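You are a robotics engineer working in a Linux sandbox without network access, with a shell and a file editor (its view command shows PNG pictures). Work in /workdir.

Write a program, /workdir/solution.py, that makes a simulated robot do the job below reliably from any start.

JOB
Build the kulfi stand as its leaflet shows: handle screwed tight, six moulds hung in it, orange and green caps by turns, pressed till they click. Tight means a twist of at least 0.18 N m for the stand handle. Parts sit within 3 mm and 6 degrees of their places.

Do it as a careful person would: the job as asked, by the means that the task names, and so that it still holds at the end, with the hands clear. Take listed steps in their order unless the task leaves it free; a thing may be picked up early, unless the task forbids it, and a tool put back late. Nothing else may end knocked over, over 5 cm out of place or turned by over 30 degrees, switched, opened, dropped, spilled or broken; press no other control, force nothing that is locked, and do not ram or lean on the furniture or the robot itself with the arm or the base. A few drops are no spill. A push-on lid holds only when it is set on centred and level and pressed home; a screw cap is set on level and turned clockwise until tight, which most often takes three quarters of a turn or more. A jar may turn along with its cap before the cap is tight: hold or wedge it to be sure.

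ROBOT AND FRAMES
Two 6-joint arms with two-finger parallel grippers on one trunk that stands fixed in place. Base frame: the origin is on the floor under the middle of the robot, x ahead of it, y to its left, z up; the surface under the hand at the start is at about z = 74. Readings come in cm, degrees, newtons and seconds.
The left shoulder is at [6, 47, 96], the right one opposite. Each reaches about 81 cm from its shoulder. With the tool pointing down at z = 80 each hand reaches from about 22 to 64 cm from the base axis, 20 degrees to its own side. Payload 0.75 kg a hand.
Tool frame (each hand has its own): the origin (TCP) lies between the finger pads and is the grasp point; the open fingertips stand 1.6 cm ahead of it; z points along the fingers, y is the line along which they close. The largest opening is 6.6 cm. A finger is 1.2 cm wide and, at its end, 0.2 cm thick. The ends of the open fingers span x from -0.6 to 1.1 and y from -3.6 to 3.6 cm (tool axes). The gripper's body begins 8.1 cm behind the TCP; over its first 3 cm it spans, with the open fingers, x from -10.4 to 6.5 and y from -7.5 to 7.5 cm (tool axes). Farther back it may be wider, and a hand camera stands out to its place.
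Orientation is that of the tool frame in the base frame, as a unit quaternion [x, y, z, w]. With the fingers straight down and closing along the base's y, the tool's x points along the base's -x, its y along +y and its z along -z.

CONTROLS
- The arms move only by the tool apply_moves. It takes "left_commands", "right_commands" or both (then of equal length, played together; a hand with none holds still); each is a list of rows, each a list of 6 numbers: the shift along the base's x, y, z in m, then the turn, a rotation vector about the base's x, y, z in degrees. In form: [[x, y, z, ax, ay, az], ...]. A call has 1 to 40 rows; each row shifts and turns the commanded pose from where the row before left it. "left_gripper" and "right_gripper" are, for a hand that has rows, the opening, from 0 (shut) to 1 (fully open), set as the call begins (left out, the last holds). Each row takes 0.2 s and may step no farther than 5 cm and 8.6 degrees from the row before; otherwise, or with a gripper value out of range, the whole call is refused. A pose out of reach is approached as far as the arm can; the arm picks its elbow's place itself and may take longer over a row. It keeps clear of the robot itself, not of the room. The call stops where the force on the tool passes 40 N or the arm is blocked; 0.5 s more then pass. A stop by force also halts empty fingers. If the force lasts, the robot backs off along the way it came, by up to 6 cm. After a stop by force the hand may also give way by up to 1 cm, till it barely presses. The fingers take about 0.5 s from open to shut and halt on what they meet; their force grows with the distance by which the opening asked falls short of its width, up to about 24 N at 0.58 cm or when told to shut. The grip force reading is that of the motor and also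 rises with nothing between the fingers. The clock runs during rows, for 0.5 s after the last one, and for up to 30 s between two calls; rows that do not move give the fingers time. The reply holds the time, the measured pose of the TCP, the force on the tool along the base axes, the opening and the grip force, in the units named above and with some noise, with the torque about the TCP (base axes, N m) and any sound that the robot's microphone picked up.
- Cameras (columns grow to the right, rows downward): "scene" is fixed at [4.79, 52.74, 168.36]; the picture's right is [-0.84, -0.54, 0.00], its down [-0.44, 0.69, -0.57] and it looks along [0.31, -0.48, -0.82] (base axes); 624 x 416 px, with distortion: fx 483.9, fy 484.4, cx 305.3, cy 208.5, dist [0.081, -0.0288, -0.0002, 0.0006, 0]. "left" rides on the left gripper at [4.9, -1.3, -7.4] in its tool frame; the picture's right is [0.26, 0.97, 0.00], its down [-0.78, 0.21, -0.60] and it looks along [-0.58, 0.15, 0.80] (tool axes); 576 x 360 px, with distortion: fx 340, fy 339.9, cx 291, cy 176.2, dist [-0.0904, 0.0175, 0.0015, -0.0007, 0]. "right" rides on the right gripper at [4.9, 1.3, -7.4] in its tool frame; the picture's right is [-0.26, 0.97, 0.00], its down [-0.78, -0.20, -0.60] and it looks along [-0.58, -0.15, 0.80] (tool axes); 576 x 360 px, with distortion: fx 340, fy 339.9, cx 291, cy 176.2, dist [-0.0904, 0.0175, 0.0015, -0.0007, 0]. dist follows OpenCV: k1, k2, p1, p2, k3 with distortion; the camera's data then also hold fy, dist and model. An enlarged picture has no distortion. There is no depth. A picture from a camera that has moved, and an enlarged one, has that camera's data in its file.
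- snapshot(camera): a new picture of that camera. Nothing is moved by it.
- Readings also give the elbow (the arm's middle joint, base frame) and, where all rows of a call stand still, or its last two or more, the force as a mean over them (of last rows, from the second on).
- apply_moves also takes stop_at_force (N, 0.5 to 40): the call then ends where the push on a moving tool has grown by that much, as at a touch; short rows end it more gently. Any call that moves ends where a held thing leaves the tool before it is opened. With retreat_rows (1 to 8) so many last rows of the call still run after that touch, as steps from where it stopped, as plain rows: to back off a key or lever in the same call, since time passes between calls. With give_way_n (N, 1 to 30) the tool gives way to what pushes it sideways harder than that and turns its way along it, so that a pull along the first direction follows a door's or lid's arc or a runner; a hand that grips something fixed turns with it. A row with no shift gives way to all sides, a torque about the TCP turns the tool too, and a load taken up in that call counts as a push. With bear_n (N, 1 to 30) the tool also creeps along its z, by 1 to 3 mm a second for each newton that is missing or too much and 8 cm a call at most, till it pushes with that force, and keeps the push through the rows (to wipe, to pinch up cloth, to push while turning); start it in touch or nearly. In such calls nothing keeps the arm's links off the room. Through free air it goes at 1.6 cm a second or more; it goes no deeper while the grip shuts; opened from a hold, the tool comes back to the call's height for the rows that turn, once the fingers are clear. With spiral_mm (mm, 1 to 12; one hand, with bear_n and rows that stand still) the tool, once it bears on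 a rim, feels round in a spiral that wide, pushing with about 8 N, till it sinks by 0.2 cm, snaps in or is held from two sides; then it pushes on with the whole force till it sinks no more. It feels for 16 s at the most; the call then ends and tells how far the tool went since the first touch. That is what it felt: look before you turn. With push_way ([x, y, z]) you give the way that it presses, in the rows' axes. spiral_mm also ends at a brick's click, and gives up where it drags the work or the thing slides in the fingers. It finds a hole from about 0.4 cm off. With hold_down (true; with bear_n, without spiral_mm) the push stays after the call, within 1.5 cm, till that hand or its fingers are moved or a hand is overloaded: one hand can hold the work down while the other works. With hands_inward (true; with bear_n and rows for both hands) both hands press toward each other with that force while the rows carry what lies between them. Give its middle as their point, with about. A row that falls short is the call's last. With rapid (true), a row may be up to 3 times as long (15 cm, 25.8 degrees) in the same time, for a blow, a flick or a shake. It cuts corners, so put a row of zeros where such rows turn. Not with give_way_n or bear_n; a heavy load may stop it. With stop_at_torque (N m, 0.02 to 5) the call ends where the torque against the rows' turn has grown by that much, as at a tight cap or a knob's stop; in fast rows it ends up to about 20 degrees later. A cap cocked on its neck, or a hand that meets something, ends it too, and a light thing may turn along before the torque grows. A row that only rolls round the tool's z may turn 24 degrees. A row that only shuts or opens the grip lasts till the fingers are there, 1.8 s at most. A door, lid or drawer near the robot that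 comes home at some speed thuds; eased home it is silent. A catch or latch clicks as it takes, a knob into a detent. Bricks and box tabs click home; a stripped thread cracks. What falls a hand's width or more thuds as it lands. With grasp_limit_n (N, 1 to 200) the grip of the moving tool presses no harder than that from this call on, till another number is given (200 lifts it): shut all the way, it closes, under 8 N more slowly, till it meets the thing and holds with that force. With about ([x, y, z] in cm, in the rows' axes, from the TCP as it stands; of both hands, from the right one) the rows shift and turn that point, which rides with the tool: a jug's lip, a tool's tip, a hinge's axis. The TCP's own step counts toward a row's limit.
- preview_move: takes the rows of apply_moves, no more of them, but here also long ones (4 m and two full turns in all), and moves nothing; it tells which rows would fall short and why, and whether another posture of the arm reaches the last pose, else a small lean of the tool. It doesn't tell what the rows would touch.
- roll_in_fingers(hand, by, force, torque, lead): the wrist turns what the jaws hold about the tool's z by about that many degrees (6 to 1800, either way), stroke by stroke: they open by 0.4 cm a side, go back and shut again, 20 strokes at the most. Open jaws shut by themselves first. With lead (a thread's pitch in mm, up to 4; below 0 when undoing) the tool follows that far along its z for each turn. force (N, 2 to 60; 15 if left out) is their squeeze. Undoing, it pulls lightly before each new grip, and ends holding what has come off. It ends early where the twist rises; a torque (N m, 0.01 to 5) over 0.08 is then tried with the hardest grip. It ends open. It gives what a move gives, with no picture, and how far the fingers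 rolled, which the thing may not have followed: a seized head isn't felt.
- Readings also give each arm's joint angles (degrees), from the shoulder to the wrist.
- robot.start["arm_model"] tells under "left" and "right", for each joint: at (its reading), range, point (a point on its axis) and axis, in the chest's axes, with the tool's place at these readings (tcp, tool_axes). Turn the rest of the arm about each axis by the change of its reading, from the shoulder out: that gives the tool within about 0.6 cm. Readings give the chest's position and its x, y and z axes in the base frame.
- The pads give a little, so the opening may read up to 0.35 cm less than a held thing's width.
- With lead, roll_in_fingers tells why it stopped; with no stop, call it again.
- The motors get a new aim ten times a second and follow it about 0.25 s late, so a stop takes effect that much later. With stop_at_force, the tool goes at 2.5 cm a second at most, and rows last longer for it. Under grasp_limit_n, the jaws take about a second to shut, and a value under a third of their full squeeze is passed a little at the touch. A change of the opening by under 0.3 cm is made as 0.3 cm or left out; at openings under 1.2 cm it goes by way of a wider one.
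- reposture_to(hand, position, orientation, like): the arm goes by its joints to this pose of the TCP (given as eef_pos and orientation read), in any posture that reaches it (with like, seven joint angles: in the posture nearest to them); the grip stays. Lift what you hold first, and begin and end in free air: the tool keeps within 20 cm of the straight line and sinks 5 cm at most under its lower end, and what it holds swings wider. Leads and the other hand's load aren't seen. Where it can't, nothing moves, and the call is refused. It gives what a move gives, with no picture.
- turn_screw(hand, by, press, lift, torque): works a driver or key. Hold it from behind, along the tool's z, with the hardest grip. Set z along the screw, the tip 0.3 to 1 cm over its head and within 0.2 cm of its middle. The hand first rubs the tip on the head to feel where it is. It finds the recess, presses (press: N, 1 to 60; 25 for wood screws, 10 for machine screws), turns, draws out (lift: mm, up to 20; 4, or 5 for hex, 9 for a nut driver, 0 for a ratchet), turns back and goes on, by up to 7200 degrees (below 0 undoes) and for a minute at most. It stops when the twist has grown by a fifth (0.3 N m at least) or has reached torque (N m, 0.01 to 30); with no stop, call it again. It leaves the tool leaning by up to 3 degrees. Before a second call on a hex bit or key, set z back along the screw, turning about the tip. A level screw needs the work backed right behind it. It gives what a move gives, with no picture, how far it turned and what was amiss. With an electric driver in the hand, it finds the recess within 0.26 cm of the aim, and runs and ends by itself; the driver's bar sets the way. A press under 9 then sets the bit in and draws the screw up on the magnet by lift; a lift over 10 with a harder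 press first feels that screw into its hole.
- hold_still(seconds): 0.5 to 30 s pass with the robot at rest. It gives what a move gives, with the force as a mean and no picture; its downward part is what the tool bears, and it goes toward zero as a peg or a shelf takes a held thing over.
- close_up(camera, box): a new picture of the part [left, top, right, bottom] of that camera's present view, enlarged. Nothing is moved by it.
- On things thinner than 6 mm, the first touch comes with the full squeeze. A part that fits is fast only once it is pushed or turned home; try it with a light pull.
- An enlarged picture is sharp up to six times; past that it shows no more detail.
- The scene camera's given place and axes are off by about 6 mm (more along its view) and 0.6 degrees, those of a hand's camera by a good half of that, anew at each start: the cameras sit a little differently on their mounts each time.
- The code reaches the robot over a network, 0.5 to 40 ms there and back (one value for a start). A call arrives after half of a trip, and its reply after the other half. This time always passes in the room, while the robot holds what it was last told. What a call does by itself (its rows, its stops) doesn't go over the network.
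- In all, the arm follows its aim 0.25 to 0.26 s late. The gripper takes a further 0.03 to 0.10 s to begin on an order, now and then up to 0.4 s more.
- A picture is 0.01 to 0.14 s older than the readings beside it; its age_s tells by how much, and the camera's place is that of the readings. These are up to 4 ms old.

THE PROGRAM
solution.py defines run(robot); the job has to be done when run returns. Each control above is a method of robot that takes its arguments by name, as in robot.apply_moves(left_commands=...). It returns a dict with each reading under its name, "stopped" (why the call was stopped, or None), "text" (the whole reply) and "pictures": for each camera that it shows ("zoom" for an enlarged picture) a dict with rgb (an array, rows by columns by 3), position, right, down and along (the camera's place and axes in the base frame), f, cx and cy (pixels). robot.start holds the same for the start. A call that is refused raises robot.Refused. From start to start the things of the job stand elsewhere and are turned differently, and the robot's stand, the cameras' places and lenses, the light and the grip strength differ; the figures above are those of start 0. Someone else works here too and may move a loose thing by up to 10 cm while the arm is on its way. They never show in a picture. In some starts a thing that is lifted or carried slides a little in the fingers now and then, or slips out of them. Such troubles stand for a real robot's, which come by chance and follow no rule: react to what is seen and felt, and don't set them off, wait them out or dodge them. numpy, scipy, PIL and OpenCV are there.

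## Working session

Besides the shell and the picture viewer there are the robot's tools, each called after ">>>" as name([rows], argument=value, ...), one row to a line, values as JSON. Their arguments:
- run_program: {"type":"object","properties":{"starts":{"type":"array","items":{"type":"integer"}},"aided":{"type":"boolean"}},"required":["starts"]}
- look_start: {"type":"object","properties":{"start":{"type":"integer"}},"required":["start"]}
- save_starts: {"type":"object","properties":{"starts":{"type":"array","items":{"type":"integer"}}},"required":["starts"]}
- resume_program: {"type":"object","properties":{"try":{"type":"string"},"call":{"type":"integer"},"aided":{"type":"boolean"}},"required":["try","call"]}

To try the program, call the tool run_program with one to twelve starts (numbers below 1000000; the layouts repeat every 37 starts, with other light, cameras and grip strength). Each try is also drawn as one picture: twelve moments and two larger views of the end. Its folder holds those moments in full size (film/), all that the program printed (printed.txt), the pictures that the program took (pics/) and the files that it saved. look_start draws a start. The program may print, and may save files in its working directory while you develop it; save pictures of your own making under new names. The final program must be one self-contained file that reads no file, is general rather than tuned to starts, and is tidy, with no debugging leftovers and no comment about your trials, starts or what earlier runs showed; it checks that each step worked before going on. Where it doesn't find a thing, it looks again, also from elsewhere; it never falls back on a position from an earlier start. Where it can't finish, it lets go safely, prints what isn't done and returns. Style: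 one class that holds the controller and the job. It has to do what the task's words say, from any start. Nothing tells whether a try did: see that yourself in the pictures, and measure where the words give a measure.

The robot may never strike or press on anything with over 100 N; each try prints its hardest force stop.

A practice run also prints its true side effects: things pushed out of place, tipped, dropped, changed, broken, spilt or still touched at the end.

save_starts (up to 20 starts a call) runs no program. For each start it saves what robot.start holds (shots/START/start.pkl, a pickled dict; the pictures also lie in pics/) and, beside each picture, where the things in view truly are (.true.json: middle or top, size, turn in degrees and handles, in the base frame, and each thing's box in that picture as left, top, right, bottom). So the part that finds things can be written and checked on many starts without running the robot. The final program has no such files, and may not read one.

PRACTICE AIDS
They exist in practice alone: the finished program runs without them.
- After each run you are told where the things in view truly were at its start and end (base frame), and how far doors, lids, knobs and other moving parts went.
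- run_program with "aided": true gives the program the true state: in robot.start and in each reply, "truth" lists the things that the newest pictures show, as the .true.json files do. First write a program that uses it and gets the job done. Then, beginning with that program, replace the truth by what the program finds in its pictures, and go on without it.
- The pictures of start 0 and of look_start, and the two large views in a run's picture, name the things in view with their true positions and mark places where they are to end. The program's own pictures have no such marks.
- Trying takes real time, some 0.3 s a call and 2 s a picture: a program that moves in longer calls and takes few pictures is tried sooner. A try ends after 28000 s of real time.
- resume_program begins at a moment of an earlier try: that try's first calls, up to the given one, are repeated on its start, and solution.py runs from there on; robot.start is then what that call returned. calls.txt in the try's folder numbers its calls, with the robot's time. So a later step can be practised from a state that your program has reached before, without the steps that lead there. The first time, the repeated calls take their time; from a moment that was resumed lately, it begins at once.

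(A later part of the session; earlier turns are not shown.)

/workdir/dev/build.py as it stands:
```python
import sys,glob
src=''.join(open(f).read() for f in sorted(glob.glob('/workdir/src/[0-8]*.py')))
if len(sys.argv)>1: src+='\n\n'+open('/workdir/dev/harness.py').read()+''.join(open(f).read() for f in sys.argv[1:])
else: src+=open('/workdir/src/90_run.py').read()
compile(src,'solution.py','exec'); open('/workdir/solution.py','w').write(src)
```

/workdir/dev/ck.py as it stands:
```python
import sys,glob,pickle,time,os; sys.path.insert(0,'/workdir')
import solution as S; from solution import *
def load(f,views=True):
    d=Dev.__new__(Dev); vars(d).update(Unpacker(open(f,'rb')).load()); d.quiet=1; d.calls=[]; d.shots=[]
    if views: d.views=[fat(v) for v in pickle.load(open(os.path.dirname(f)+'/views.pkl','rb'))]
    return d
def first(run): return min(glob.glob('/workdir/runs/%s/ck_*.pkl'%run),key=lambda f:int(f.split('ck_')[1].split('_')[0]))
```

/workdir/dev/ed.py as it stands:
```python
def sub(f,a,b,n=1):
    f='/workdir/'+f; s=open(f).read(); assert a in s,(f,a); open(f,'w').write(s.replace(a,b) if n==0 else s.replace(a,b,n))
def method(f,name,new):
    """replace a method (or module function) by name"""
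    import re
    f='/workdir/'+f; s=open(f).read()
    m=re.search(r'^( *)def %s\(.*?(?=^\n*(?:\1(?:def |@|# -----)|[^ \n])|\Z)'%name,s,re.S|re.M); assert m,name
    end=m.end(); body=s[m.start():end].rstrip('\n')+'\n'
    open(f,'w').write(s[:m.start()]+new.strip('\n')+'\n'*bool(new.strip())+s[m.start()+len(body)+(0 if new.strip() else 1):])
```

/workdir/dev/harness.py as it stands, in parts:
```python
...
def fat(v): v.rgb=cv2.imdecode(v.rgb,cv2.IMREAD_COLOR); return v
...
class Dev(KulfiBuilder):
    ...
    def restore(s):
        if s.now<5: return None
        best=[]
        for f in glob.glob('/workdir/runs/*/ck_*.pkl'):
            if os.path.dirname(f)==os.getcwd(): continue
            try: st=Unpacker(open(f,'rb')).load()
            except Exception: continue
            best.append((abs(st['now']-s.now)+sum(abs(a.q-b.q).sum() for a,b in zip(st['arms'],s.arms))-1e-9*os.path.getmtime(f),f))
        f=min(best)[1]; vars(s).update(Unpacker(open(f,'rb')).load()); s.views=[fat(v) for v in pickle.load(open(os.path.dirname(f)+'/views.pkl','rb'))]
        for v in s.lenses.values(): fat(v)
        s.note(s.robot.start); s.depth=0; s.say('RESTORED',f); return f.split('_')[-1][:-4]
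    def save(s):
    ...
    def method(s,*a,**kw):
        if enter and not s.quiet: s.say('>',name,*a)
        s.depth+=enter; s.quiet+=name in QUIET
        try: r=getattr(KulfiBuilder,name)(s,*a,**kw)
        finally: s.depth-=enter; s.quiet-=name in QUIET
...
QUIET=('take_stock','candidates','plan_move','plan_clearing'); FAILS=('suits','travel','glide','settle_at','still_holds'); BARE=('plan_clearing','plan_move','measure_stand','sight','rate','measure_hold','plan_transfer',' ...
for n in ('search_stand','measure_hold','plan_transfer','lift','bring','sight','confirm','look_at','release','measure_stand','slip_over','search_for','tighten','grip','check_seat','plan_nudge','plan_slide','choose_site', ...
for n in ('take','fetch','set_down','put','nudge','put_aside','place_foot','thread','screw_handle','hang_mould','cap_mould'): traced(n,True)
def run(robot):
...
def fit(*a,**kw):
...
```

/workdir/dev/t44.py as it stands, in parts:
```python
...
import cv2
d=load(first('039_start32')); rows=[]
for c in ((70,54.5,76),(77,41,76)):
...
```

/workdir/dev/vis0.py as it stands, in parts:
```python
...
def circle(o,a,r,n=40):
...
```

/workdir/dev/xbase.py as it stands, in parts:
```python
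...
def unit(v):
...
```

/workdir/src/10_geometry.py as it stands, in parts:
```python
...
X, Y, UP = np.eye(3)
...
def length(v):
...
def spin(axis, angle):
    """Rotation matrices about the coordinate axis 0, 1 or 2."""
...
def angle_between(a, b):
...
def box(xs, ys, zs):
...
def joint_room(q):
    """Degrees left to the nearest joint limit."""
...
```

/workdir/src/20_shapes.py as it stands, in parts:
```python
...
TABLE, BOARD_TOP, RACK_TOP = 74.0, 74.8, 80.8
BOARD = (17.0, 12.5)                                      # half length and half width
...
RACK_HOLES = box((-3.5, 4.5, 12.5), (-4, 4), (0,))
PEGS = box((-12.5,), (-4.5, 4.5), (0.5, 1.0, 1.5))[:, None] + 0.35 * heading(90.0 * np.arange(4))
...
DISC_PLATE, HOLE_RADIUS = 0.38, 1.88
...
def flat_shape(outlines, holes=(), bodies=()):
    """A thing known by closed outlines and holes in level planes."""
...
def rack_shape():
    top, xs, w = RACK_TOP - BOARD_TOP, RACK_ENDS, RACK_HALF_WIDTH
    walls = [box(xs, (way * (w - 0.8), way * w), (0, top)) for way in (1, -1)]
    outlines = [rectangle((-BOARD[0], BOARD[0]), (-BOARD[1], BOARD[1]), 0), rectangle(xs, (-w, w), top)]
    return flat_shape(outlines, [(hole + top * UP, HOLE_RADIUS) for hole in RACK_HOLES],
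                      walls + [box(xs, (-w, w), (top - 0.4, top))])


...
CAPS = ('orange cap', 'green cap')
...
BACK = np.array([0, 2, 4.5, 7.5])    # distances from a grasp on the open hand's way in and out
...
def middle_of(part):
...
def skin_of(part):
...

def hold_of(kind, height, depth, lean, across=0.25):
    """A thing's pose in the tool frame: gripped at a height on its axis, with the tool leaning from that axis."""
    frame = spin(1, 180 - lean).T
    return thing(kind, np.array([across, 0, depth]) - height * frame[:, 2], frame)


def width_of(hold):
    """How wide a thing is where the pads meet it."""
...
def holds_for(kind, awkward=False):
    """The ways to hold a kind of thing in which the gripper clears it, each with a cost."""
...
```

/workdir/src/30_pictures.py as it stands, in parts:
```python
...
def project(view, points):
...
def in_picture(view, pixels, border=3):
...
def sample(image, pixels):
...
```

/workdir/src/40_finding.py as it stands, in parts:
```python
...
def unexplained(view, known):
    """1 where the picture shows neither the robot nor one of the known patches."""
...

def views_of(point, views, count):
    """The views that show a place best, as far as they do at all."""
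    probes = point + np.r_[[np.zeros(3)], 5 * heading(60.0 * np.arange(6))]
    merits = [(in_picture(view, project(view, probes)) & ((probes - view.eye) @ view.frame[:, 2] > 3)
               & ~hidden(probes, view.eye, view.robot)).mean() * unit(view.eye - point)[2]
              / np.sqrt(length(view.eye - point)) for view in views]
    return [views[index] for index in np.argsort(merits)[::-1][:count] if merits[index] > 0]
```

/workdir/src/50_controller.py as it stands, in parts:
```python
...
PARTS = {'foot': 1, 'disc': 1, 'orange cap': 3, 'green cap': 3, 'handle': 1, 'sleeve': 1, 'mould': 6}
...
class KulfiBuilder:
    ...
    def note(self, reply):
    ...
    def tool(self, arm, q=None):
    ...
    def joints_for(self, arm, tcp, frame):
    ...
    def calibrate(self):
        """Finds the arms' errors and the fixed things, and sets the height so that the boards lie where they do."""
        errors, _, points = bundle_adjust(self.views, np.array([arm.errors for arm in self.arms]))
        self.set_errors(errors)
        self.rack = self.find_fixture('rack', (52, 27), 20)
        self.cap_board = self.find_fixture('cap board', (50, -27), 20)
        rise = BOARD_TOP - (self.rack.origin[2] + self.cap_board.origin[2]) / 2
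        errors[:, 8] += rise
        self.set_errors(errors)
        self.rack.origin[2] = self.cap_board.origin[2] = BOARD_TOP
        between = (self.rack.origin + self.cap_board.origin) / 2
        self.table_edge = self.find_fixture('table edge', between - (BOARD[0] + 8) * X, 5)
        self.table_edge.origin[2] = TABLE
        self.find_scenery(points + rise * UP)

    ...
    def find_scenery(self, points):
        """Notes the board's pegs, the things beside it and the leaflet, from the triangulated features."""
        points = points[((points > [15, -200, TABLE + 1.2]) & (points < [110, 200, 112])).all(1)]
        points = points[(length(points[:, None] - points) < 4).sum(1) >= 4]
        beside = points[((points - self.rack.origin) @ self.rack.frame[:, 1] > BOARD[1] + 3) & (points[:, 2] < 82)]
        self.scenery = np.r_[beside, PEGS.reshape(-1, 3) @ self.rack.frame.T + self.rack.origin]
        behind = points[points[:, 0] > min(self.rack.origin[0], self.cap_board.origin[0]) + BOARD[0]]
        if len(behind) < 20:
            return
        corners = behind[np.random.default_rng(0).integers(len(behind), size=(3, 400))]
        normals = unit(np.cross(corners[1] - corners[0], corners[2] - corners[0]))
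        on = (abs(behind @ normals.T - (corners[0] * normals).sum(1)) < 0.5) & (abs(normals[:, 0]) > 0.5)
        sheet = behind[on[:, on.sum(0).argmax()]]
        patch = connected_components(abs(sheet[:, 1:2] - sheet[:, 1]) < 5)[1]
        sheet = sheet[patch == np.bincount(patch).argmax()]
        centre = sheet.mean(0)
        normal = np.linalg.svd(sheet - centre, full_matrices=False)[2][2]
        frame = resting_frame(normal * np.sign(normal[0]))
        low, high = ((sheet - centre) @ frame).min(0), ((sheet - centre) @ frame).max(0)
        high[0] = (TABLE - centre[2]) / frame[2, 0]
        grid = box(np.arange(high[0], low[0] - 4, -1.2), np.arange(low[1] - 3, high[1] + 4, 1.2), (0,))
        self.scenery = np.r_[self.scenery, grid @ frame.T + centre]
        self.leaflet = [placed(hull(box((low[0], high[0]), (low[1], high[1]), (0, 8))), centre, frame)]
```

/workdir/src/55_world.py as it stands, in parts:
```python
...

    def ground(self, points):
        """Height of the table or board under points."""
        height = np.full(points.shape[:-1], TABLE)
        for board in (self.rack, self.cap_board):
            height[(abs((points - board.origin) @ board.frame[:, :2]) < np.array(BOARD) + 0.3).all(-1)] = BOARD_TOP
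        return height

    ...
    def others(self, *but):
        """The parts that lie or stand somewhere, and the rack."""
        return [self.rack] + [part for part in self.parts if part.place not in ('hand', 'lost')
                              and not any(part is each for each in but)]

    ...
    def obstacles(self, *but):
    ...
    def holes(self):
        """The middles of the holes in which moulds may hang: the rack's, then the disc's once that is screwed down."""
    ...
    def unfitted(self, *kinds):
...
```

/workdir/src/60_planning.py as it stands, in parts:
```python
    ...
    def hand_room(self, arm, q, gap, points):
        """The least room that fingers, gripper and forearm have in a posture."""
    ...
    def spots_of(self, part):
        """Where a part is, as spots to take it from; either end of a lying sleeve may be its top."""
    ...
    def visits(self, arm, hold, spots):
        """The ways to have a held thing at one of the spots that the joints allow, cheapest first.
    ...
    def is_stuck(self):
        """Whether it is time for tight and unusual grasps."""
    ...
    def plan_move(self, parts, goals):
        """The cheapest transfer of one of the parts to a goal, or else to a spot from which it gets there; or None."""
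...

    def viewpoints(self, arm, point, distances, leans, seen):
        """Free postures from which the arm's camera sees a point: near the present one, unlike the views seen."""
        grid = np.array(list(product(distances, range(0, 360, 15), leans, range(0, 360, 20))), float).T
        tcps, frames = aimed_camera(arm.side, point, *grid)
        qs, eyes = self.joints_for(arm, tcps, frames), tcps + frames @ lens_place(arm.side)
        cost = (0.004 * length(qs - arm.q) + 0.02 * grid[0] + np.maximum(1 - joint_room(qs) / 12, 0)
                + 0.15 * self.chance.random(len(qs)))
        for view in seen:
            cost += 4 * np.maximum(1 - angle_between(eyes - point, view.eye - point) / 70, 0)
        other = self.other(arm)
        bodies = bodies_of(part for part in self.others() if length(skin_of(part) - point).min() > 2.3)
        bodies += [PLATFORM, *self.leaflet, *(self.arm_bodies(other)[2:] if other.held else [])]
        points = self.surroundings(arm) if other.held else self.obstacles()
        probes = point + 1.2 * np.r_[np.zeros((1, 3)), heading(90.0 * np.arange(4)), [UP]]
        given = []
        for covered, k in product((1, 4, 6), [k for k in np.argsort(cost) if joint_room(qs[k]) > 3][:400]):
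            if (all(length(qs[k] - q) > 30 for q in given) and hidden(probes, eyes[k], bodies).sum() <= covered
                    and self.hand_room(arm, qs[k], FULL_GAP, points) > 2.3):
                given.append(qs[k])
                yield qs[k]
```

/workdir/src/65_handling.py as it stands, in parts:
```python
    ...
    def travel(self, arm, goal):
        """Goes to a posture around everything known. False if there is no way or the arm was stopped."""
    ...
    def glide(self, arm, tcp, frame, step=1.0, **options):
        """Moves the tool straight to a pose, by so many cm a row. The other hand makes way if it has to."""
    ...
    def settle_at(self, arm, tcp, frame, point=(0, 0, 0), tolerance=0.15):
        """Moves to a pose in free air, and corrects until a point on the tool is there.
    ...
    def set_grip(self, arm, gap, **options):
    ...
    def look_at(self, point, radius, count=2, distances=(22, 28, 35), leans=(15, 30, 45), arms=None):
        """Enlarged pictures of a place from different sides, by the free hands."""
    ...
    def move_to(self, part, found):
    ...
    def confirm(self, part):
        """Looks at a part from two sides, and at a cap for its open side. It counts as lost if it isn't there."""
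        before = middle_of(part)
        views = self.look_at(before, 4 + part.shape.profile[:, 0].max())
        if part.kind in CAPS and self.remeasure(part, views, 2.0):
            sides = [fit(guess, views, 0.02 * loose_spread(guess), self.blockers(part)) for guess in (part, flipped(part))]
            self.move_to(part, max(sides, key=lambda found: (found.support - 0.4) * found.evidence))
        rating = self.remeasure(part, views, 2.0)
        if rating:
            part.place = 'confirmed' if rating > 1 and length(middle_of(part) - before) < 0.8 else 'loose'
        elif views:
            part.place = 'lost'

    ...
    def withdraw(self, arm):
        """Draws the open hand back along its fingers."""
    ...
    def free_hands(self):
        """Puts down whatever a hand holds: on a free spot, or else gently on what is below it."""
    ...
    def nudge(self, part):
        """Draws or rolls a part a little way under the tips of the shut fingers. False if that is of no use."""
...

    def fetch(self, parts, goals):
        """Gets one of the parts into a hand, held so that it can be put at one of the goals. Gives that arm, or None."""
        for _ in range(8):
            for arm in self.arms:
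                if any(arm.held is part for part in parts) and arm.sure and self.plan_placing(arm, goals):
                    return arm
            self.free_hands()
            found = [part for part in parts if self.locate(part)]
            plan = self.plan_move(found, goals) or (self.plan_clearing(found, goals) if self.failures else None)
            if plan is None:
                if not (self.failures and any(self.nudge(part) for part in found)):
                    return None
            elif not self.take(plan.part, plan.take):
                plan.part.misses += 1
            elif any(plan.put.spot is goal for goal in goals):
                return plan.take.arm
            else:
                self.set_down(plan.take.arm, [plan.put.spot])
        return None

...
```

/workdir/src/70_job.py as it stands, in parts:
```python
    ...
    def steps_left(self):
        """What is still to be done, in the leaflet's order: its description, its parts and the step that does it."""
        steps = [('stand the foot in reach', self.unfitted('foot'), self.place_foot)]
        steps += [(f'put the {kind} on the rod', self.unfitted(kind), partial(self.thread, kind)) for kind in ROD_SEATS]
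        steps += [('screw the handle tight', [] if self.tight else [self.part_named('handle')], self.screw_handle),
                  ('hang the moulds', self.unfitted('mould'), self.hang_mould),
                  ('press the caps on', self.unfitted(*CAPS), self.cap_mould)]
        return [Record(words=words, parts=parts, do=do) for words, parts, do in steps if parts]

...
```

View /workdir/tmp/a.png

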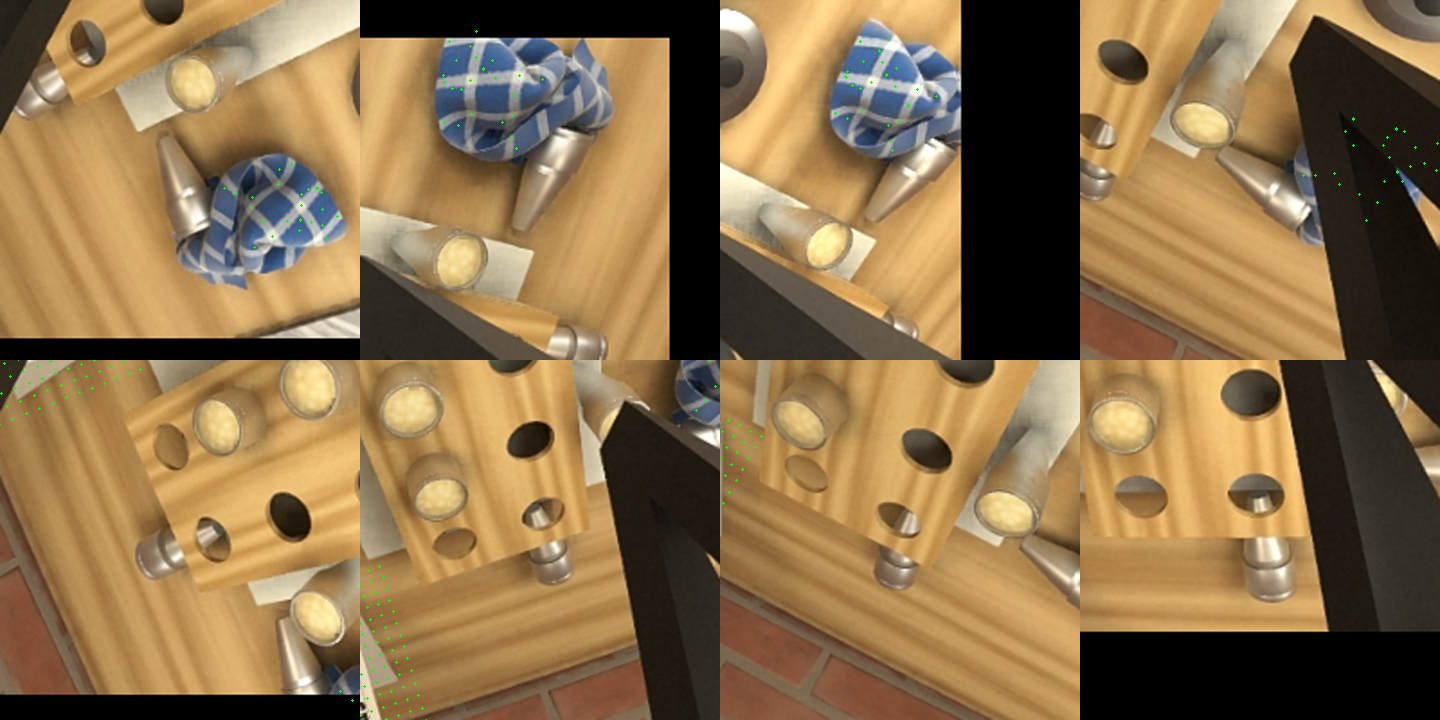

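```bash
cd /workdir/dev; cat > t45.py <<'E'
from ck import *
d=load(first('039_start32'),False); d.failures=3
m=next(p for p in d.parts if p.kind=='mould' and p.origin[0]>72)
d.parts=[p for p in d.parts if p is m]
def best(tag):
    out=[]; pts=d.obstacles(m); spots=d.spots_of(m)
    for hold,c in holds_for('mould',True):
        for v in d.visits(d.left,hold,spots):
            w=width_of(hold); r=min(d.hand_room(d.left,q,w+.7,pts) for q in v.empty)
            out.append((round(r,2),round(v.cost,1),round(float((np.array([.25,0,.8])-hold.origin)@hold.frame[:,2]),1),round(angle_between(hold.frame[:,2],-UP)),round(angle_between(v.frame[:,2],-UP)),round(joint_room(v.empty).min())))
    print(tag,len(out),str(sorted(out,reverse=True)[:4]).replace('np.float64',''), spots[0].way[-1])
best('as is')
r0=d.rack.origin.copy()
for s in ((-2,0),(-4,0),(-8,0),(0,-4),(-3,-3)):
    d.rack.origin=r0+[*s,0]; best(s)
d.rack.origin=r0; o=m.origin.copy()
for s in ((0,4),(0,8),(0,12),(2,0)):
    m.origin=o+[*s,0]; best('mould %s'%(s,))
E
python3 t45.py
```

```text
as is 79 [((-1.11), (3.0), 1.2, 105, 32, 3), ((-1.19), (1.7), 1.2, 110, 36, 7), ((-1.21), (3.7), 4.3, 115, 41, 2), ((-1.27), (3.1), 2.7, 110, 36, 3)] [0.  0.  4.5]
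(-2, 0) 79 [((-1.14), (3.1), 2.7, 110, 36, 3), ((-1.14), (3.0), 1.2, 105, 32, 3), ((-1.16), (1.7), 1.2, 110, 36, 7), ((-1.19), (3.7), 4.3, 115, 41, 2)] [0.  0.  4.5]
(-4, 0) 79 [((-0.81), (3.0), 1.2, 105, 32, 3), ((-1.01), (3.1), 2.7, 110, 36, 3), ((-1.12), (1.7), 1.2, 110, 36, 7), ((-1.22), (3.7), 4.3, 115, 41, 2)] [0.  0.  4.5]
(-8, 0) 79 [((0.33), (3.7), 4.3, 115, 41, 2), ((-0.13), (3.1), 2.7, 110, 36, 3), ((-0.26), (3.0), 4.3, 120, 43, 3), ((-0.54), (3.0), 1.2, 105, 32, 3)] [0.  0.  4.5]
(0, -4) 79 [((-1.13), (3.0), 1.2, 105, 32, 3), ((-1.13), (1.7), 1.2, 110, 36, 7), ((-1.14), (3.1), 2.7, 110, 36, 3), ((-1.23), (3.7), 4.3, 115, 41, 2)] [0.  0.  4.5]
(-3, -3) 79 [((-0.9), (3.0), 1.2, 105, 32, 3), ((-1.1), (3.1), 2.7, 110, 36, 3), ((-1.26), (2.0), 1.2, 110, 33, 5), ((-1.34), (3.7), 4.3, 115, 41, 2)] [0.  0.  4.5]
mould (0, 4) 94 [((-1.13), (2.9), 1.2, 105, 32, 3), ((-1.13), (1.7), 1.2, 110, 36, 7), ((-1.14), (3.1), 2.7, 110, 36, 3), ((-1.23), (3.6), 4.3, 115, 41, 2)] [0.  0.  4.5]
mould (0, 8) 96 [((0.49), (4.0), 4.3, 115, 41, 1), ((0.38), (3.6), 4.3, 115, 41, 2), ((0.31), (2.8), 4.3, 120, 46, 4), ((0.27), (3.6), 2.7, 110, 36, 3)] [0.  0.  4.5]
mould (0, 12) 92 [((0.79), (3.5), 2.7, 110, 33, 2), ((0.42), (3.3), 1.2, 105, 28, 2), ((0.38), (1.7), 1.2, 110, 33, 6), ((0.35), (2.0), 2.7, 115, 38, 5)] [0.  0.  4.5]
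mould (2, 0) 25 [((-1.47), (3.9), 1.2, 125, 50, 2), ((-1.6), (3.1), 1.2, 125, 56, 5), ((-1.63), (3.3), 1.2, 115, 38, 2), ((-1.65), (3.4), 1.2, 130, 55, 3)] [0.  0.  4.5]
```

```bash
cd /workdir; sed -n 1,62p src/30_pictures.py; cd dev; cat > t46.py <<'E'
from ck import *
import cv2
ims=[]
for r in sorted(glob.glob('/workdir/runs/03[4689]_start*/views.pkl'))[::2][:16]:
    d=load(first(r.split('/')[-2])); c=d.rack.origin+[8,20,0]; v=views_of(c,d.views,1)[0]; p=project(v,c).astype(int)
    im=np.pad(v.rgb,((150,150),(150,150),(0,0)))[p[1]:p[1]+300,p[0]:p[0]+300].copy(); cv2.putText(im,r.split('/')[-2],(5,20),0,.6,(0,255,0),2); ims.append(cv2.resize(im,(240,240)))
cv2.imwrite('/workdir/tmp/a.png',np.vstack([np.hstack(ims[k:k+4]) for k in range(0,len(ims)//4*4,4)])[...,::-1])
E
python3 t46.py
```

```text
# ---------------------------------------------------------------- pictures

def project(view, points):
    local = (points - view.eye) @ view.frame
    depth = np.maximum(local[..., 2], 0.3)
    x, y = local[..., 0] / depth, local[..., 1] / depth
    k1, k2, p1, p2, _ = view.distortion
    r = np.minimum(x * x + y * y, 2)
    gain = 1 + k1 * r + k2 * r * r
    return view.centre + view.focal * np.stack([x * gain + 2 * p1 * x * y + p2 * (r + 2 * x * x),
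                                                y * gain + 2 * p2 * x * y + p1 * (r + 2 * y * y)], -1)


def camera_rays(view, pixels):
    """Directions of pixels in the camera's own frame."""
    matrix = np.array([[view.focal[0], 0, view.centre[0]], [0, view.focal[1], view.centre[1]], [0, 0, 1]])
    flat = cv2.undistortPoints(np.array(pixels, float).reshape(-1, 1, 2), matrix, view.distortion)[:, 0]
    return unit(np.c_[flat, np.ones(len(flat))])


def in_picture(view, pixels, border=3):
    rows, columns = view.rgb.shape[:2]
    return ((pixels > border) & (pixels < np.array([columns, rows]) - 1 - border)).all(-1)


def sample(image, pixels):
    pixels = np.asarray(pixels, np.float32)
    return cv2.remap(image, pixels[..., 0], pixels[..., 1], cv2.INTER_LINEAR, borderMode=cv2.BORDER_REPLICATE)


def lab_of(view):
    return cv2.GaussianBlur(cv2.cvtColor(view.rgb.astype(np.float32) / 255, cv2.COLOR_RGB2Lab), (0, 0), 0.7)


def robot_mask(view):
    """1 where the picture is free of the robot itself."""
    rows, columns = view.rgb.shape[:2]
    grid = np.stack(np.meshgrid(np.arange(2, columns, 4), np.arange(2, rows, 4)), -1)
    far = view.eye + 70 * camera_rays(view, grid) @ view.frame.T
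    free = ~hidden(far, view.eye, view.robot, 0.15).reshape(grid.shape[:2])
    free = cv2.erode(free.astype(np.uint8), np.ones((3, 3)))
    return cv2.resize(free, (columns, rows), interpolation=cv2.INTER_NEAREST)


def keypoints(view):
    """Rays, descriptors and weights of a picture's SIFT features."""
    finder = cv2.SIFT_create(1500, contrastThreshold=0.01, enable_precise_upscale=True)
    found, codes = finder.detectAndCompute(cv2.cvtColor(view.rgb, cv2.COLOR_RGB2GRAY), robot_mask(view))
    if len(found) < 2:
        return np.tile(UP, (2, 1)), np.zeros((2, 128), np.float32), np.zeros(2)
    sizes = np.array([point.size for point in found])
    return (camera_rays(view, [point.pt for point in found]), np.sqrt(codes / codes.sum(1, keepdims=True)),
            1 / (1 + (sizes / 6) ** 2))


def feature_tracks(features):
    """Features seen in three pictures or more: for each sighting its picture, track, ray and weight."""
    first = np.cumsum([0] + [len(rays) for rays, _, _ in features])
    links = [np.zeros((0, 2), int)]
    for i in range(len(features)):
        for j in range(i):
            likeness = features[i][1] @ features[j][1].T
```

View /workdir/tmp/a.png

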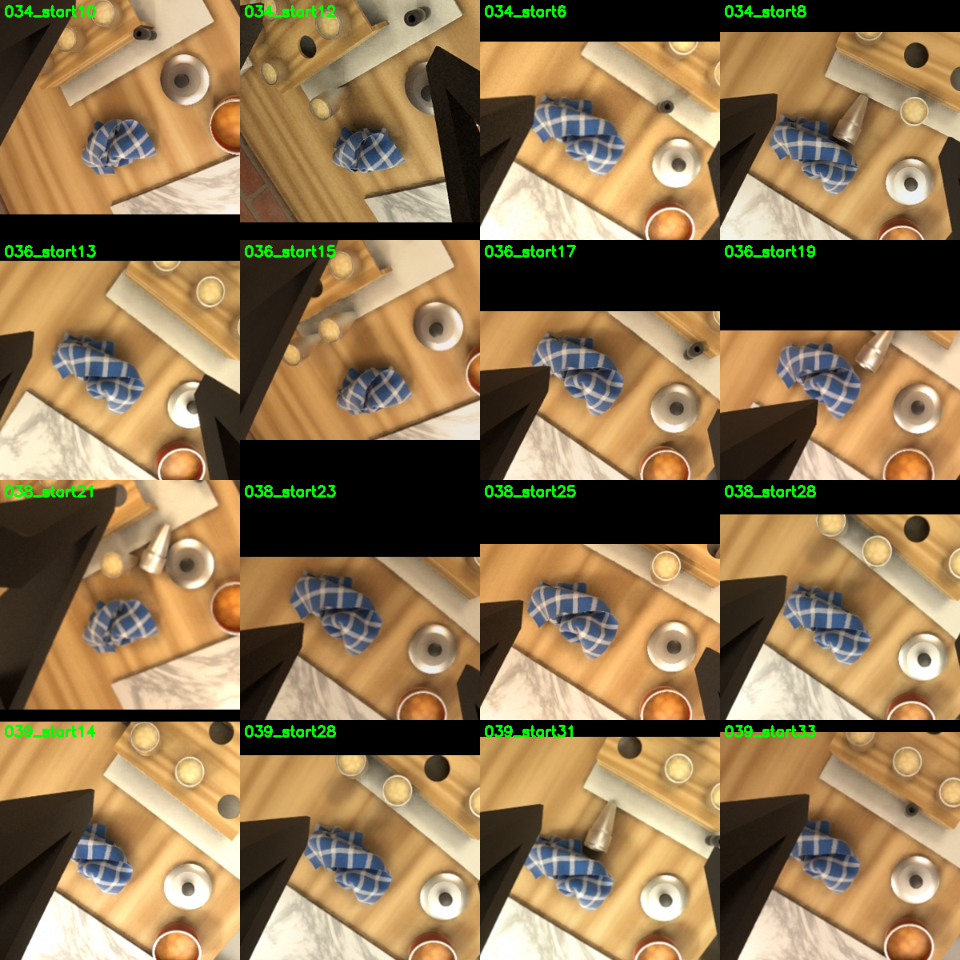

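```bash
cd /workdir && cat > tmp/e.py <<'E'
import sys; sys.path.insert(0,'dev')
from ed import *
sub('src/40_finding.py','''def views_of(point, views, count):''','''def in_cloth(points, views):
    """Which points show as blue checked cloth from nearly all sides."""
    blue, seen = np.zeros((2, len(points)))
    for view in views:
        cloth = cv2.morphologyEx((view.rgb[..., 2] > view.rgb[..., 0]).astype(np.uint8), cv2.MORPH_OPEN, np.ones((2, 2)))
        cloth = cv2.morphologyEx(cloth, cv2.MORPH_CLOSE, np.ones((11, 11)))
        pixels = project(view, points)
        free = in_picture(view, pixels) & (sample(unexplained(view, ()), pixels[None])[0] > 0)
        seen += free
        blue += free * sample(cloth, pixels[None])[0]
    return (seen > 2) & (blue > 0.75 * seen)


def views_of(point, views, count):''')
sub('src/50_controller.py','''        """Notes the board's pegs, the things beside it and the leaflet, from the triangulated features."""''',
'''        """Notes the napkin, and from the triangulated features the other things beside the board and the leaflet."""
        space = self.rack.origin + box(np.arange(-25, 35, 0.7), np.arange(12, 36, 0.7), np.arange(-0.4, 5, 0.7))
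        napkin = space[in_cloth(space, self.views)]''')
sub('src/50_controller.py','''np.r_[beside, PEGS.reshape(-1, 3) @ self.rack.frame.T + self.rack.origin]''','np.r_[beside, napkin]')
sub('src/20_shapes.py','''    return flat_shape(outlines, [(hole + top * UP, HOLE_RADIUS) for hole in RACK_HOLES],
                      walls + [box(xs, (-w, w), (top - 0.4, top))])
''','''    shape = flat_shape(outlines, [(hole + top * UP, HOLE_RADIUS) for hole in RACK_HOLES],
                       walls + [box(xs, (-w, w), (top - 0.4, top))])
    shape.skin = np.r_[shape.skin, PEGS.reshape(-1, 3)]
    return shape
''')
E
python3 tmp/e.py && python3 dev/build.py dev/full.py && cd dev && cat > t47.py <<'E'
from ck import *
import cv2
rows=[]
for r in ('039_start32','034_start8','039_start31','039_start19'):
    d=load(first(r)); space = d.rack.origin + box(np.arange(-25, 35, 0.7), np.arange(12, 36, 0.7), np.arange(-0.4, 5, 0.7))
    P=space[in_cloth(space,d.views)]; c=P.mean(0); print(r,len(space),len(P),P.min(0),P.max(0)); ims=[]
    for v in views_of(c,d.views,10)[::2]:
        p=project(v,c).astype(int); im=cv2.resize(np.pad(v.rgb,((90,90),(90,90),(0,0)))[p[1]:p[1]+180,p[0]:p[0]+180],(270,270),interpolation=cv2.INTER_CUBIC)
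        for q in (project(v,P)-p+90.5)*1.5: cv2.circle(im,tuple(int(a) for a in q),0,(0,255,0),-1)
        ims.append(im)
    rows.append(np.hstack(ims))
cv2.imwrite('/workdir/tmp/a.png',np.vstack(rows)[...,::-1])
E
python3 t47.py
```

```text
039_start32 24080 93 [58.16 56.13 74.4 ] [67.96 63.83 79.3 ]
034_start8 24080 1066 [47.36 49.9  74.4 ] [62.06 59.7  79.3 ]
039_start31 24080 1149 [48.12 50.02 74.4 ] [62.82 59.82 79.3 ]
039_start19 24080 1163 [63.25 39.61 74.4 ] [79.35 48.71 79.3 ]
```

View /workdir/tmp/a.png

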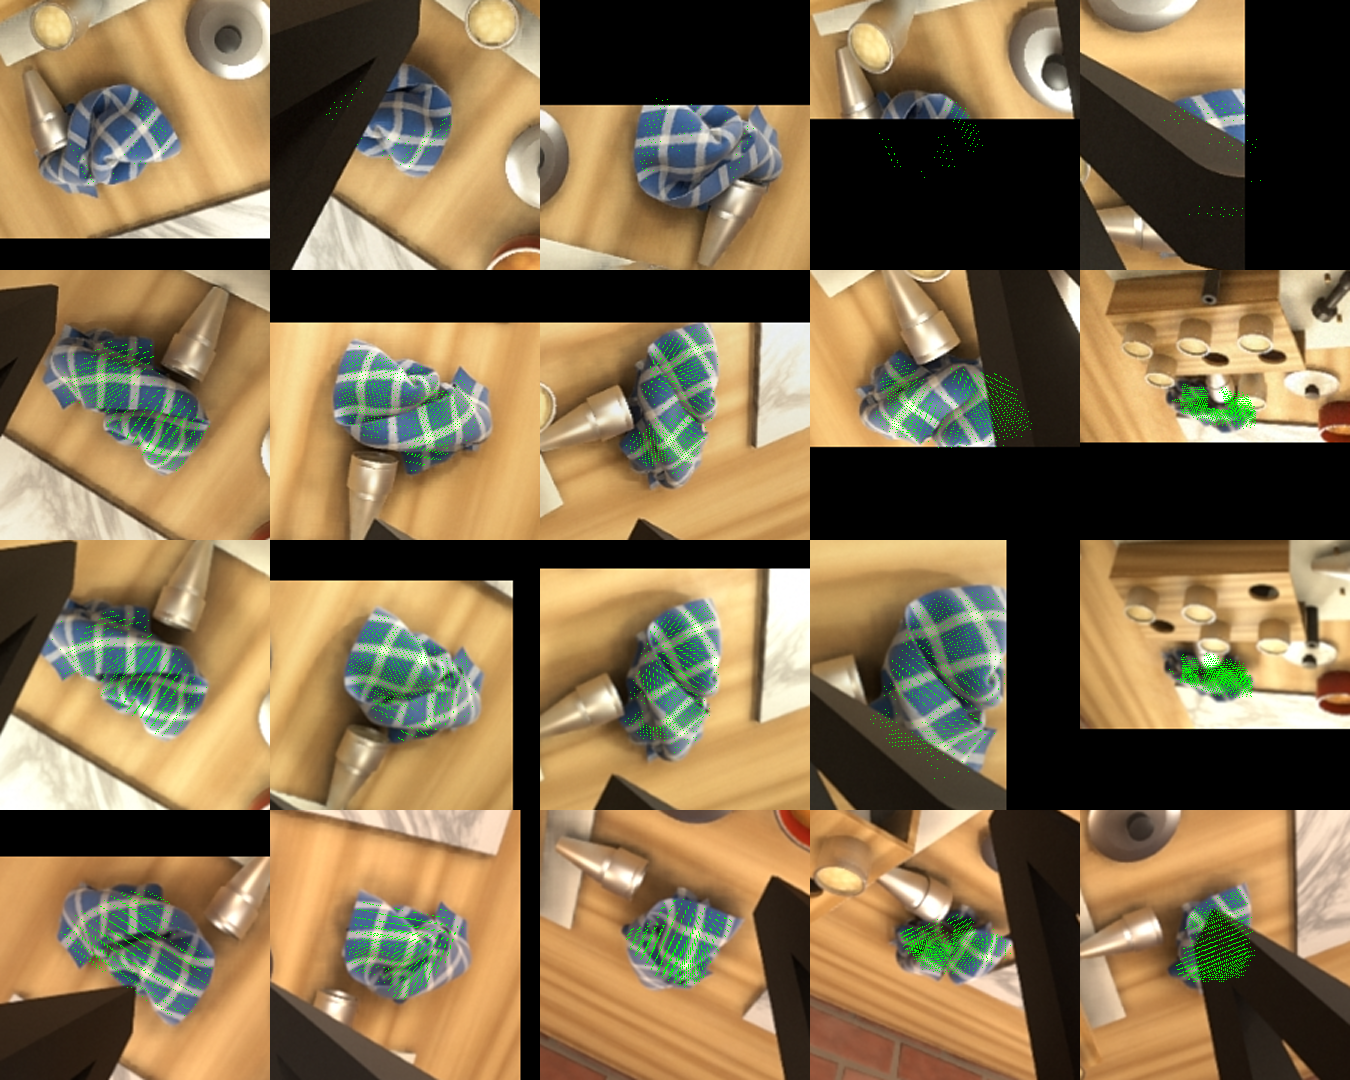

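```bash
cd /workdir && cat > tmp/e.py <<'E'
import sys; sys.path.insert(0,'dev')
from ed import *
import re
s=open('src/40_finding.py').read(); a=s.index('def in_cloth'); b=s.index('def views_of')
s=s[:a]+'''def in_cloth(points, views):
    """Which points show as blue checked cloth in nearly all views that look down on them."""
    blue, seen = np.zeros((2, len(points)))
    for view in views:
        red, _, cool = np.moveaxis(cv2.GaussianBlur(view.rgb, (0, 0), 0.8) + 1.0, -1, 0)
        cloth = cv2.morphologyEx(np.uint8((cool > 0.97 * red) & (red < 150)), cv2.MORPH_CLOSE, np.ones((11, 11)))
        pixels = project(view, points)
        free = (in_picture(view, pixels) & (sample(unexplained(view, ()), pixels[None])[0] > 0)
                & (unit(view.eye - points)[:, 2] > 0.7))
        seen += free
        blue += free * sample(cv2.dilate(cloth, np.ones((5, 5))), pixels[None])[0]
    return (seen > 1) & (blue > 0.8 * seen)


'''+s[b:]
open('src/40_finding.py','w').write(s)
E
python3 tmp/e.py && python3 dev/build.py dev/full.py && cd dev && python3 t47.py
```

```text
039_start32 24080 1906 [56.76 54.73 74.4 ] [75.66 65.93 79.3 ]
034_start8 24080 1697 [46.66 49.9  74.4 ] [63.46 59.7  79.3 ]
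039_start31 24080 1685 [47.42 49.32 74.4 ] [64.22 59.82 79.3 ]
039_start19 24080 1771 [62.55 38.91 74.4 ] [80.75 49.41 79.3 ]
```

View /workdir/tmp/a.png

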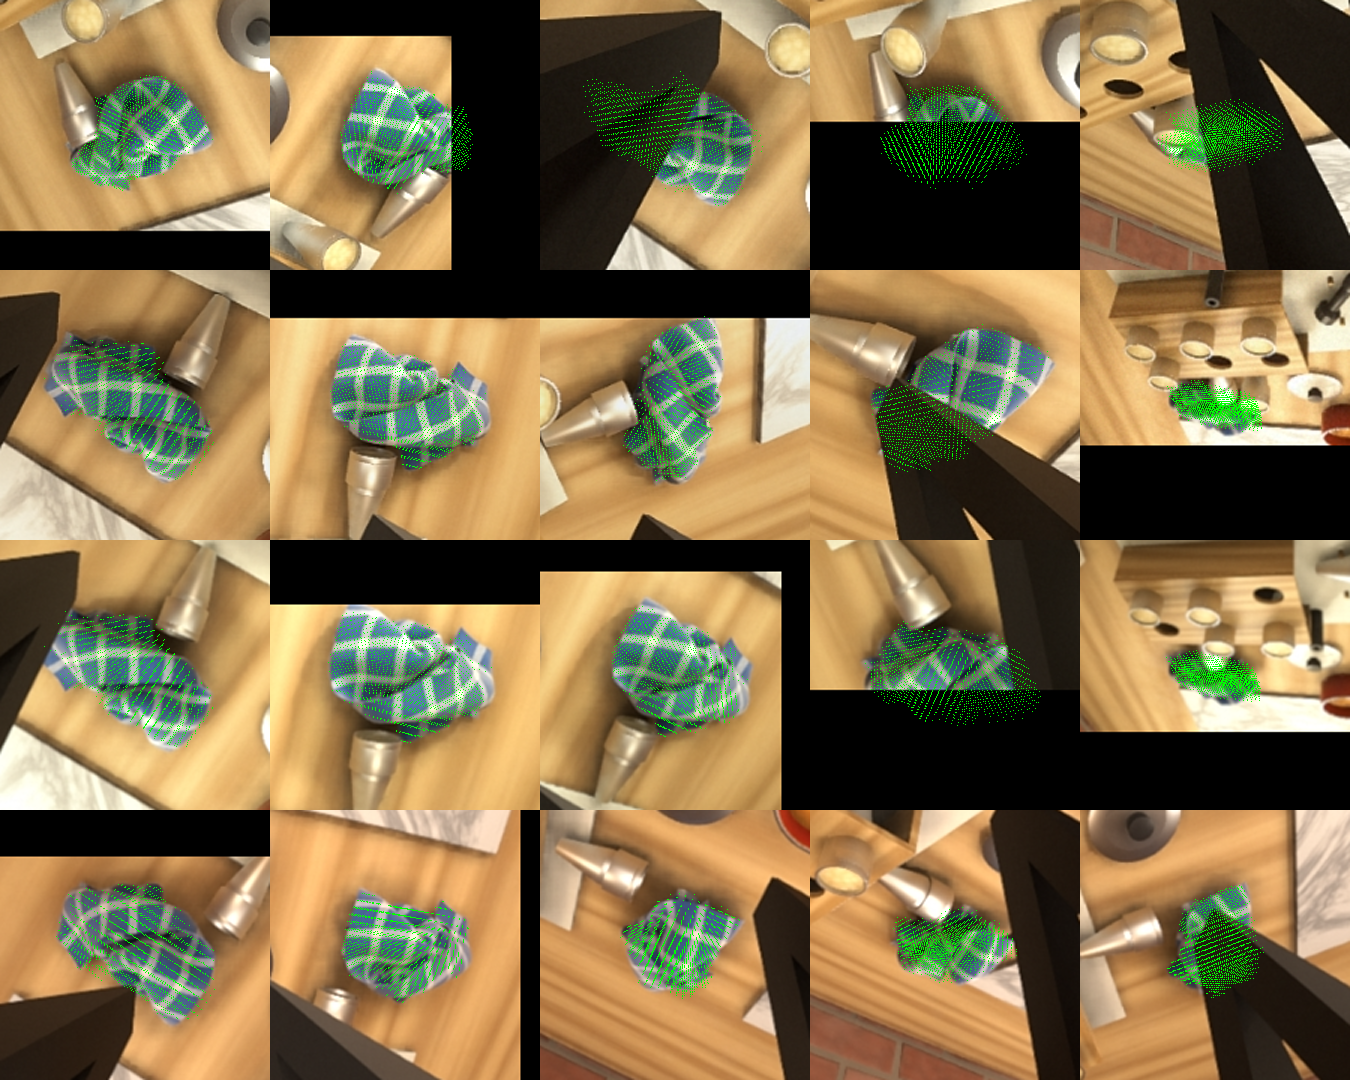

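```bash
cd /workdir; cat dev/sim.py
```

```text
"""kinematic dry run of the whole job from a checkpoint: python3 sim.py SEED START..."""
from ck import *
class Sim(Dev):
    width=0
    def say(s,*a):
        if s.verbose: print('%.0f'%(time.process_time()-s.c0)+' '*s.depth,*[brief(x) for x in a],flush=True)
    def follow(s,arm,path,*a,**kw):
        if time.process_time()-s.c0>250: raise RuntimeError('cpu')
        arm.q=arm.aim=np.array(path[-1]); arm.astray=False; return True
    def reposture(s,*a): return True
    def set_grip(s,arm,gap,**kw):
        arm.grip=gap; arm.gap=min(gap,6.6) if gap else s.width; return True
    def grip(s,part,visit):
        s.width=width_of(visit.hold)-.15; ok=super().grip(part,visit)
        s.log.append('%s%s%s'%(part.kind[0],'%.0f'%visit.cost if visit.cost>3 else '','~' if abs(visit.hold.frame[1,2])>.1 else '')+visit.arm.name[0].upper()+'!'*(not ok)); return ok
    def bring(s,arm,goals):
        v=super().bring(arm,goals); s.log[-1]+='?' if not v else '%.0f'%(v.cost-getattr(v.spot,'cost',0)) if v.cost-getattr(v.spot,'cost',0)>3 else ''; return v
    def picture(s,arm,zoom=None):
        tcp,frame=s.tool(arm); return Record(eye=tcp+frame@lens_place(arm.side),rgb=None)
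    def remeasure(s,*a): return 1.5
    def confirm(s,p): p.place='confirmed'
    def measure_hold(s,arm,*a): return s.load(arm)
    def measure_stand(s,*a): return True
    def view_stand(s,*a): return [1]
    def inspect(s): return True
    def release(s,arm,o):
        p=arm.held; r=super().release(arm,o)
        if p.kind!='foot' and not s.nested(p): k=skin_of(p); p.origin=p.origin+(s.ground(k)-k[:,2]).max()*UP
        return r
    def check_seat(s,p):
        s.fit_at(p,s.rod_goal(p.kind).origin,s.chance.random()*60); return True
    def plan_nudge(s,p): s.nv=super().plan_nudge(p); return s.nv
    def nudge(s,p):
        s.width=0; ok=super().nudge(p)
        if ok:
            w=s.nv.spot.way[-1]; s.log.append('N'+s.nv.arm.name[0].upper())
            if tilt_of(p)<45 or abs(unit(w)@p.frame[:,2])>.5: p.origin=p.origin+w
            elif p.kind!='mould': p.origin=p.origin+w/2
            else: a=point_on(p,-4); R=spin(2,7.5*np.sign(np.cross(p.frame[:,2],w)[2])); p.origin,p.frame=a+R@(p.origin-a),R@p.frame
        return ok
    def screw_handle(s): s.tight=True; return True
    def press_home(s,arm,seat): s.lower(arm,seat,UP); s.heard='snap'; return True
RUN={0:'028',1:'025',2:'028',3:'028',5:'028',27:'025'}
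def world(n,seed=0,verbose=False):
    runs=[RUN[n]] if n in RUN else sorted({f.split('/')[3][:3] for f in glob.glob('/workdir/runs/*_start%d/ck_*stand.pkl'%n)})
    d=load(first('%s_start%d'%(runs[-1],n)),False); d.__class__=Sim; d.verbose=verbose; d.quiet=0; d.depth=0; d.log=[]; d.failures=0; d.said=''
    d.chance=np.random.default_rng(seed); d.c0=time.process_time()
    for v in d.lenses.values(): fat(v)
    return d
def play(d,n):
    try: ok=d.assemble()
    except RuntimeError as e: ok=str(e)
    f=d.part_named('foot').origin
    print(n,'OK' if ok is True else 'FAIL',f[:2].round(),[int(length((f-shoulder(k))[:2])) for k in(-1,1)],'%.0fs'%(time.process_time()-d.c0),' '.join(d.log[:40]),flush=True)
if __name__=='__main__':
    for n in map(int,sys.argv[2:]): play(world(n,int(sys.argv[1]),bool(os.environ.get('V'))),n)
```

```bash
cd /workdir && cat > tmp/e.py <<'E'
import sys; sys.path.insert(0,'dev')
from ed import *
sub('src/20_shapes.py','''def hold_of(kind, height''','''def over_board(board, points):
    return (abs((points - board.origin) @ board.frame[:, :2]) < np.array(BOARD) + 0.3).all(-1)


def hold_of(kind, height''')
method('src/55_world.py','ground','''    def ground(self, points):
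        """Height of the table or board under points."""
        return np.where(over_board(self.rack, points) | over_board(self.cap_board, points), BOARD_TOP, TABLE)
''')
sub('src/60_planning.py','''    def viewpoints(self''','''    def plan_pull(self, parts, goals):
        """A place nearer to the robot for the mould board, if that frees a part that lies behind the rack; or None."""
        rack, home = self.rack, self.rack.origin
        behind = [part for part in parts if (middle_of(part) - home) @ rack.frame[:, 0] > BOARD[0]]
        beside = [part for part in self.others() if not over_board(rack, middle_of(part))]
        rack.origin = place = rack.home - 9 * rack.frame[:, 0]
        helps = (length(place - home) > 2 and not any(over_board(rack, skin_of(part)).any() for part in beside)
                 and self.plan_move(behind, goals))
        rack.origin = home
        return place if helps else None

    def viewpoints(self''')
sub('src/65_handling.py','''    def fetch(self, parts, goals):''','''    def slide_rack(self, place):
        """Slides the mould board to a place, gripping the rack between two free holes. True if it is seen there."""
        arm, rack, frame = self.left, self.rack, self.rack.frame @ spin(1, 180)
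        shift, points = place - rack.origin, self.obstacles(rack)
        self.free_hands()
        for tcp in self.holes()[:len(RACK_HOLES)].reshape(-1, 2, 3).mean(1) - 0.2 * UP:
            qs = self.joints_for(arm, tcp + np.array([BACK[-1] * UP, 0 * UP, shift]), frame)
            if (joint_room(qs).min() > 1 and min(self.hand_room(arm, q, 6, points) for q in qs[:2]) > 0.5
                    and self.travel(arm, qs[0])):
                break
        else:
            return False
        self.set_grip(arm, 6)
        if self.settle_at(arm, tcp + 2.5 * UP, frame) and self.glide(arm, tcp, frame, 0.5, settle=1, stop_at_force=22):
            self.set_grip(arm, 0, settle=1)
            start = self.tool(arm)[0]
            self.glide(arm, start + shift, frame, 0.4, settle=1, touching=True)
            for part in [part for part in self.others() if over_board(rack, middle_of(part))]:
                part.origin = part.origin + (self.tool(arm)[0] - start) * [1, 1, 0]
            self.set_grip(arm, 6)
        self.withdraw(arm)
        found = fit(rack, self.look_at(rack.origin, 30, 2, (36, 42)), np.diag([0.6, 0.6, 0, 0, 0, 2]))
        self.move_to(rack, found)
        for part in self.unfitted(*PARTS):
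            if part.place != 'lost' and length(part.origin - rack.origin) < 35:
                part.place = 'doubtful'
        return length(rack.origin - place) < 2

    def make_room(self, parts, goals):
        """Nudges one of the parts, or else draws the mould board away from it. False if neither is of use."""
        if any(self.nudge(part) for part in parts):
            return True
        place = self.plan_pull(parts, goals) if self.is_stuck() else None
        return place is not None and self.slide_rack(place)

    def fetch(self, parts, goals):''')
sub('src/65_handling.py','''if not (self.failures and any(self.nudge(part) for part in found)):''','''if not (self.failures and self.make_room(found, goals)):''')
sub('src/55_world.py','''        return [self.rack] + [part for part in self.parts if part.place not in ('hand', 'lost')
                              and not any(part is each for each in but)]''','''        return [part for part in [self.rack, *self.parts]
                if part.place not in ('hand', 'lost') and not any(part is each for each in but)]''')
sub('src/50_controller.py','''        self.rack.origin[2] = self.cap_board.origin[2] = BOARD_TOP
''','''        self.rack.origin[2] = self.cap_board.origin[2] = BOARD_TOP
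        self.rack.home, self.rack.place = self.rack.origin.copy(), 'fixed'
''')
sub('src/70_job.py','''                  ('press the caps on', self.unfitted(*CAPS), self.cap_mould)]''','''                  ('press the caps on', self.unfitted(*CAPS), self.cap_mould),
                  ('put the mould board back', [self.rack] * bool(length(self.rack.origin - self.rack.home) > 2),
                   partial(self.slide_rack, self.rack.home))]''')
sub('dev/sim.py','''    for v in d.lenses.values(): fat(v)
''','''    for v in d.lenses.values(): fat(v)
    if len(d.scenery[(d.scenery[:,2]<80)&(d.scenery[:,1]>d.rack.origin[1]+12)])<800:
        V=[fat(v) for v in pickle.load(open(os.path.dirname(first('%s_start%d'%(runs[-1],n)))+'/views.pkl','rb'))]
        space = d.rack.origin + box(np.arange(-25, 35, 0.7), np.arange(12, 36, 0.7), np.arange(-0.4, 5, 0.7))
        d.scenery=np.r_[d.scenery[~over_board(d.rack,d.scenery)],space[in_cloth(space,V)]]
''')
sub('dev/sim.py','''    def screw_handle(s)''','''    def slide_rack(s,place):
        s.width=4.4; f=S.fit; S.fit=lambda g,*a:g; ok=super().slide_rack(place); S.fit=f; s.log.append('RACK%d'%ok); return ok
    def screw_handle(s)''')
sub('dev/ck.py','''    if views:''','''    vars(d.rack).setdefault('home',d.rack.origin.copy()); d.rack.place='fixed'
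    if views:''')
sub('dev/harness.py',"""        s.note(s.robot.start); s.depth=0""","""        vars(s.rack).setdefault('home',s.rack.origin.copy()); s.rack.place='fixed'
        s.note(s.robot.start); s.depth=0""")
sub('dev/harness.py',"'put','nudge',","'put','nudge','slide_rack',")
sub('dev/harness.py',"'plan_nudge',","'plan_nudge','plan_pull',")
E
python3 tmp/e.py && python3 dev/build.py dev/full.py && ./s 1 32 8 31 19
```

```text
8 OK [33. -0.] [54, 53] 81s fR sL dR hL mL mL mL mL mL mL mL mR oR gR gR oR oR gR
31 FAIL [33.  1.] [53, 55] 102s fL sL dR hL hR mL mL mL mL mL mL mL gR oR3 oR gR NR NR NR
32 OK [44. 13.] [51, 70] 249s fL sL dR hL mL mL mL mL NL NL NL NL m5L mL mL mL RACK1 m4L4 mL mL oL gR gR gL oR oR3 gR RACK1
19 OK [ 49. -14.] [74, 53] 68s oR fR sR dR hR mL mL mR mL mR m5L mR mL mR NL NL m7L mL gR oR oR gR gR oR
```

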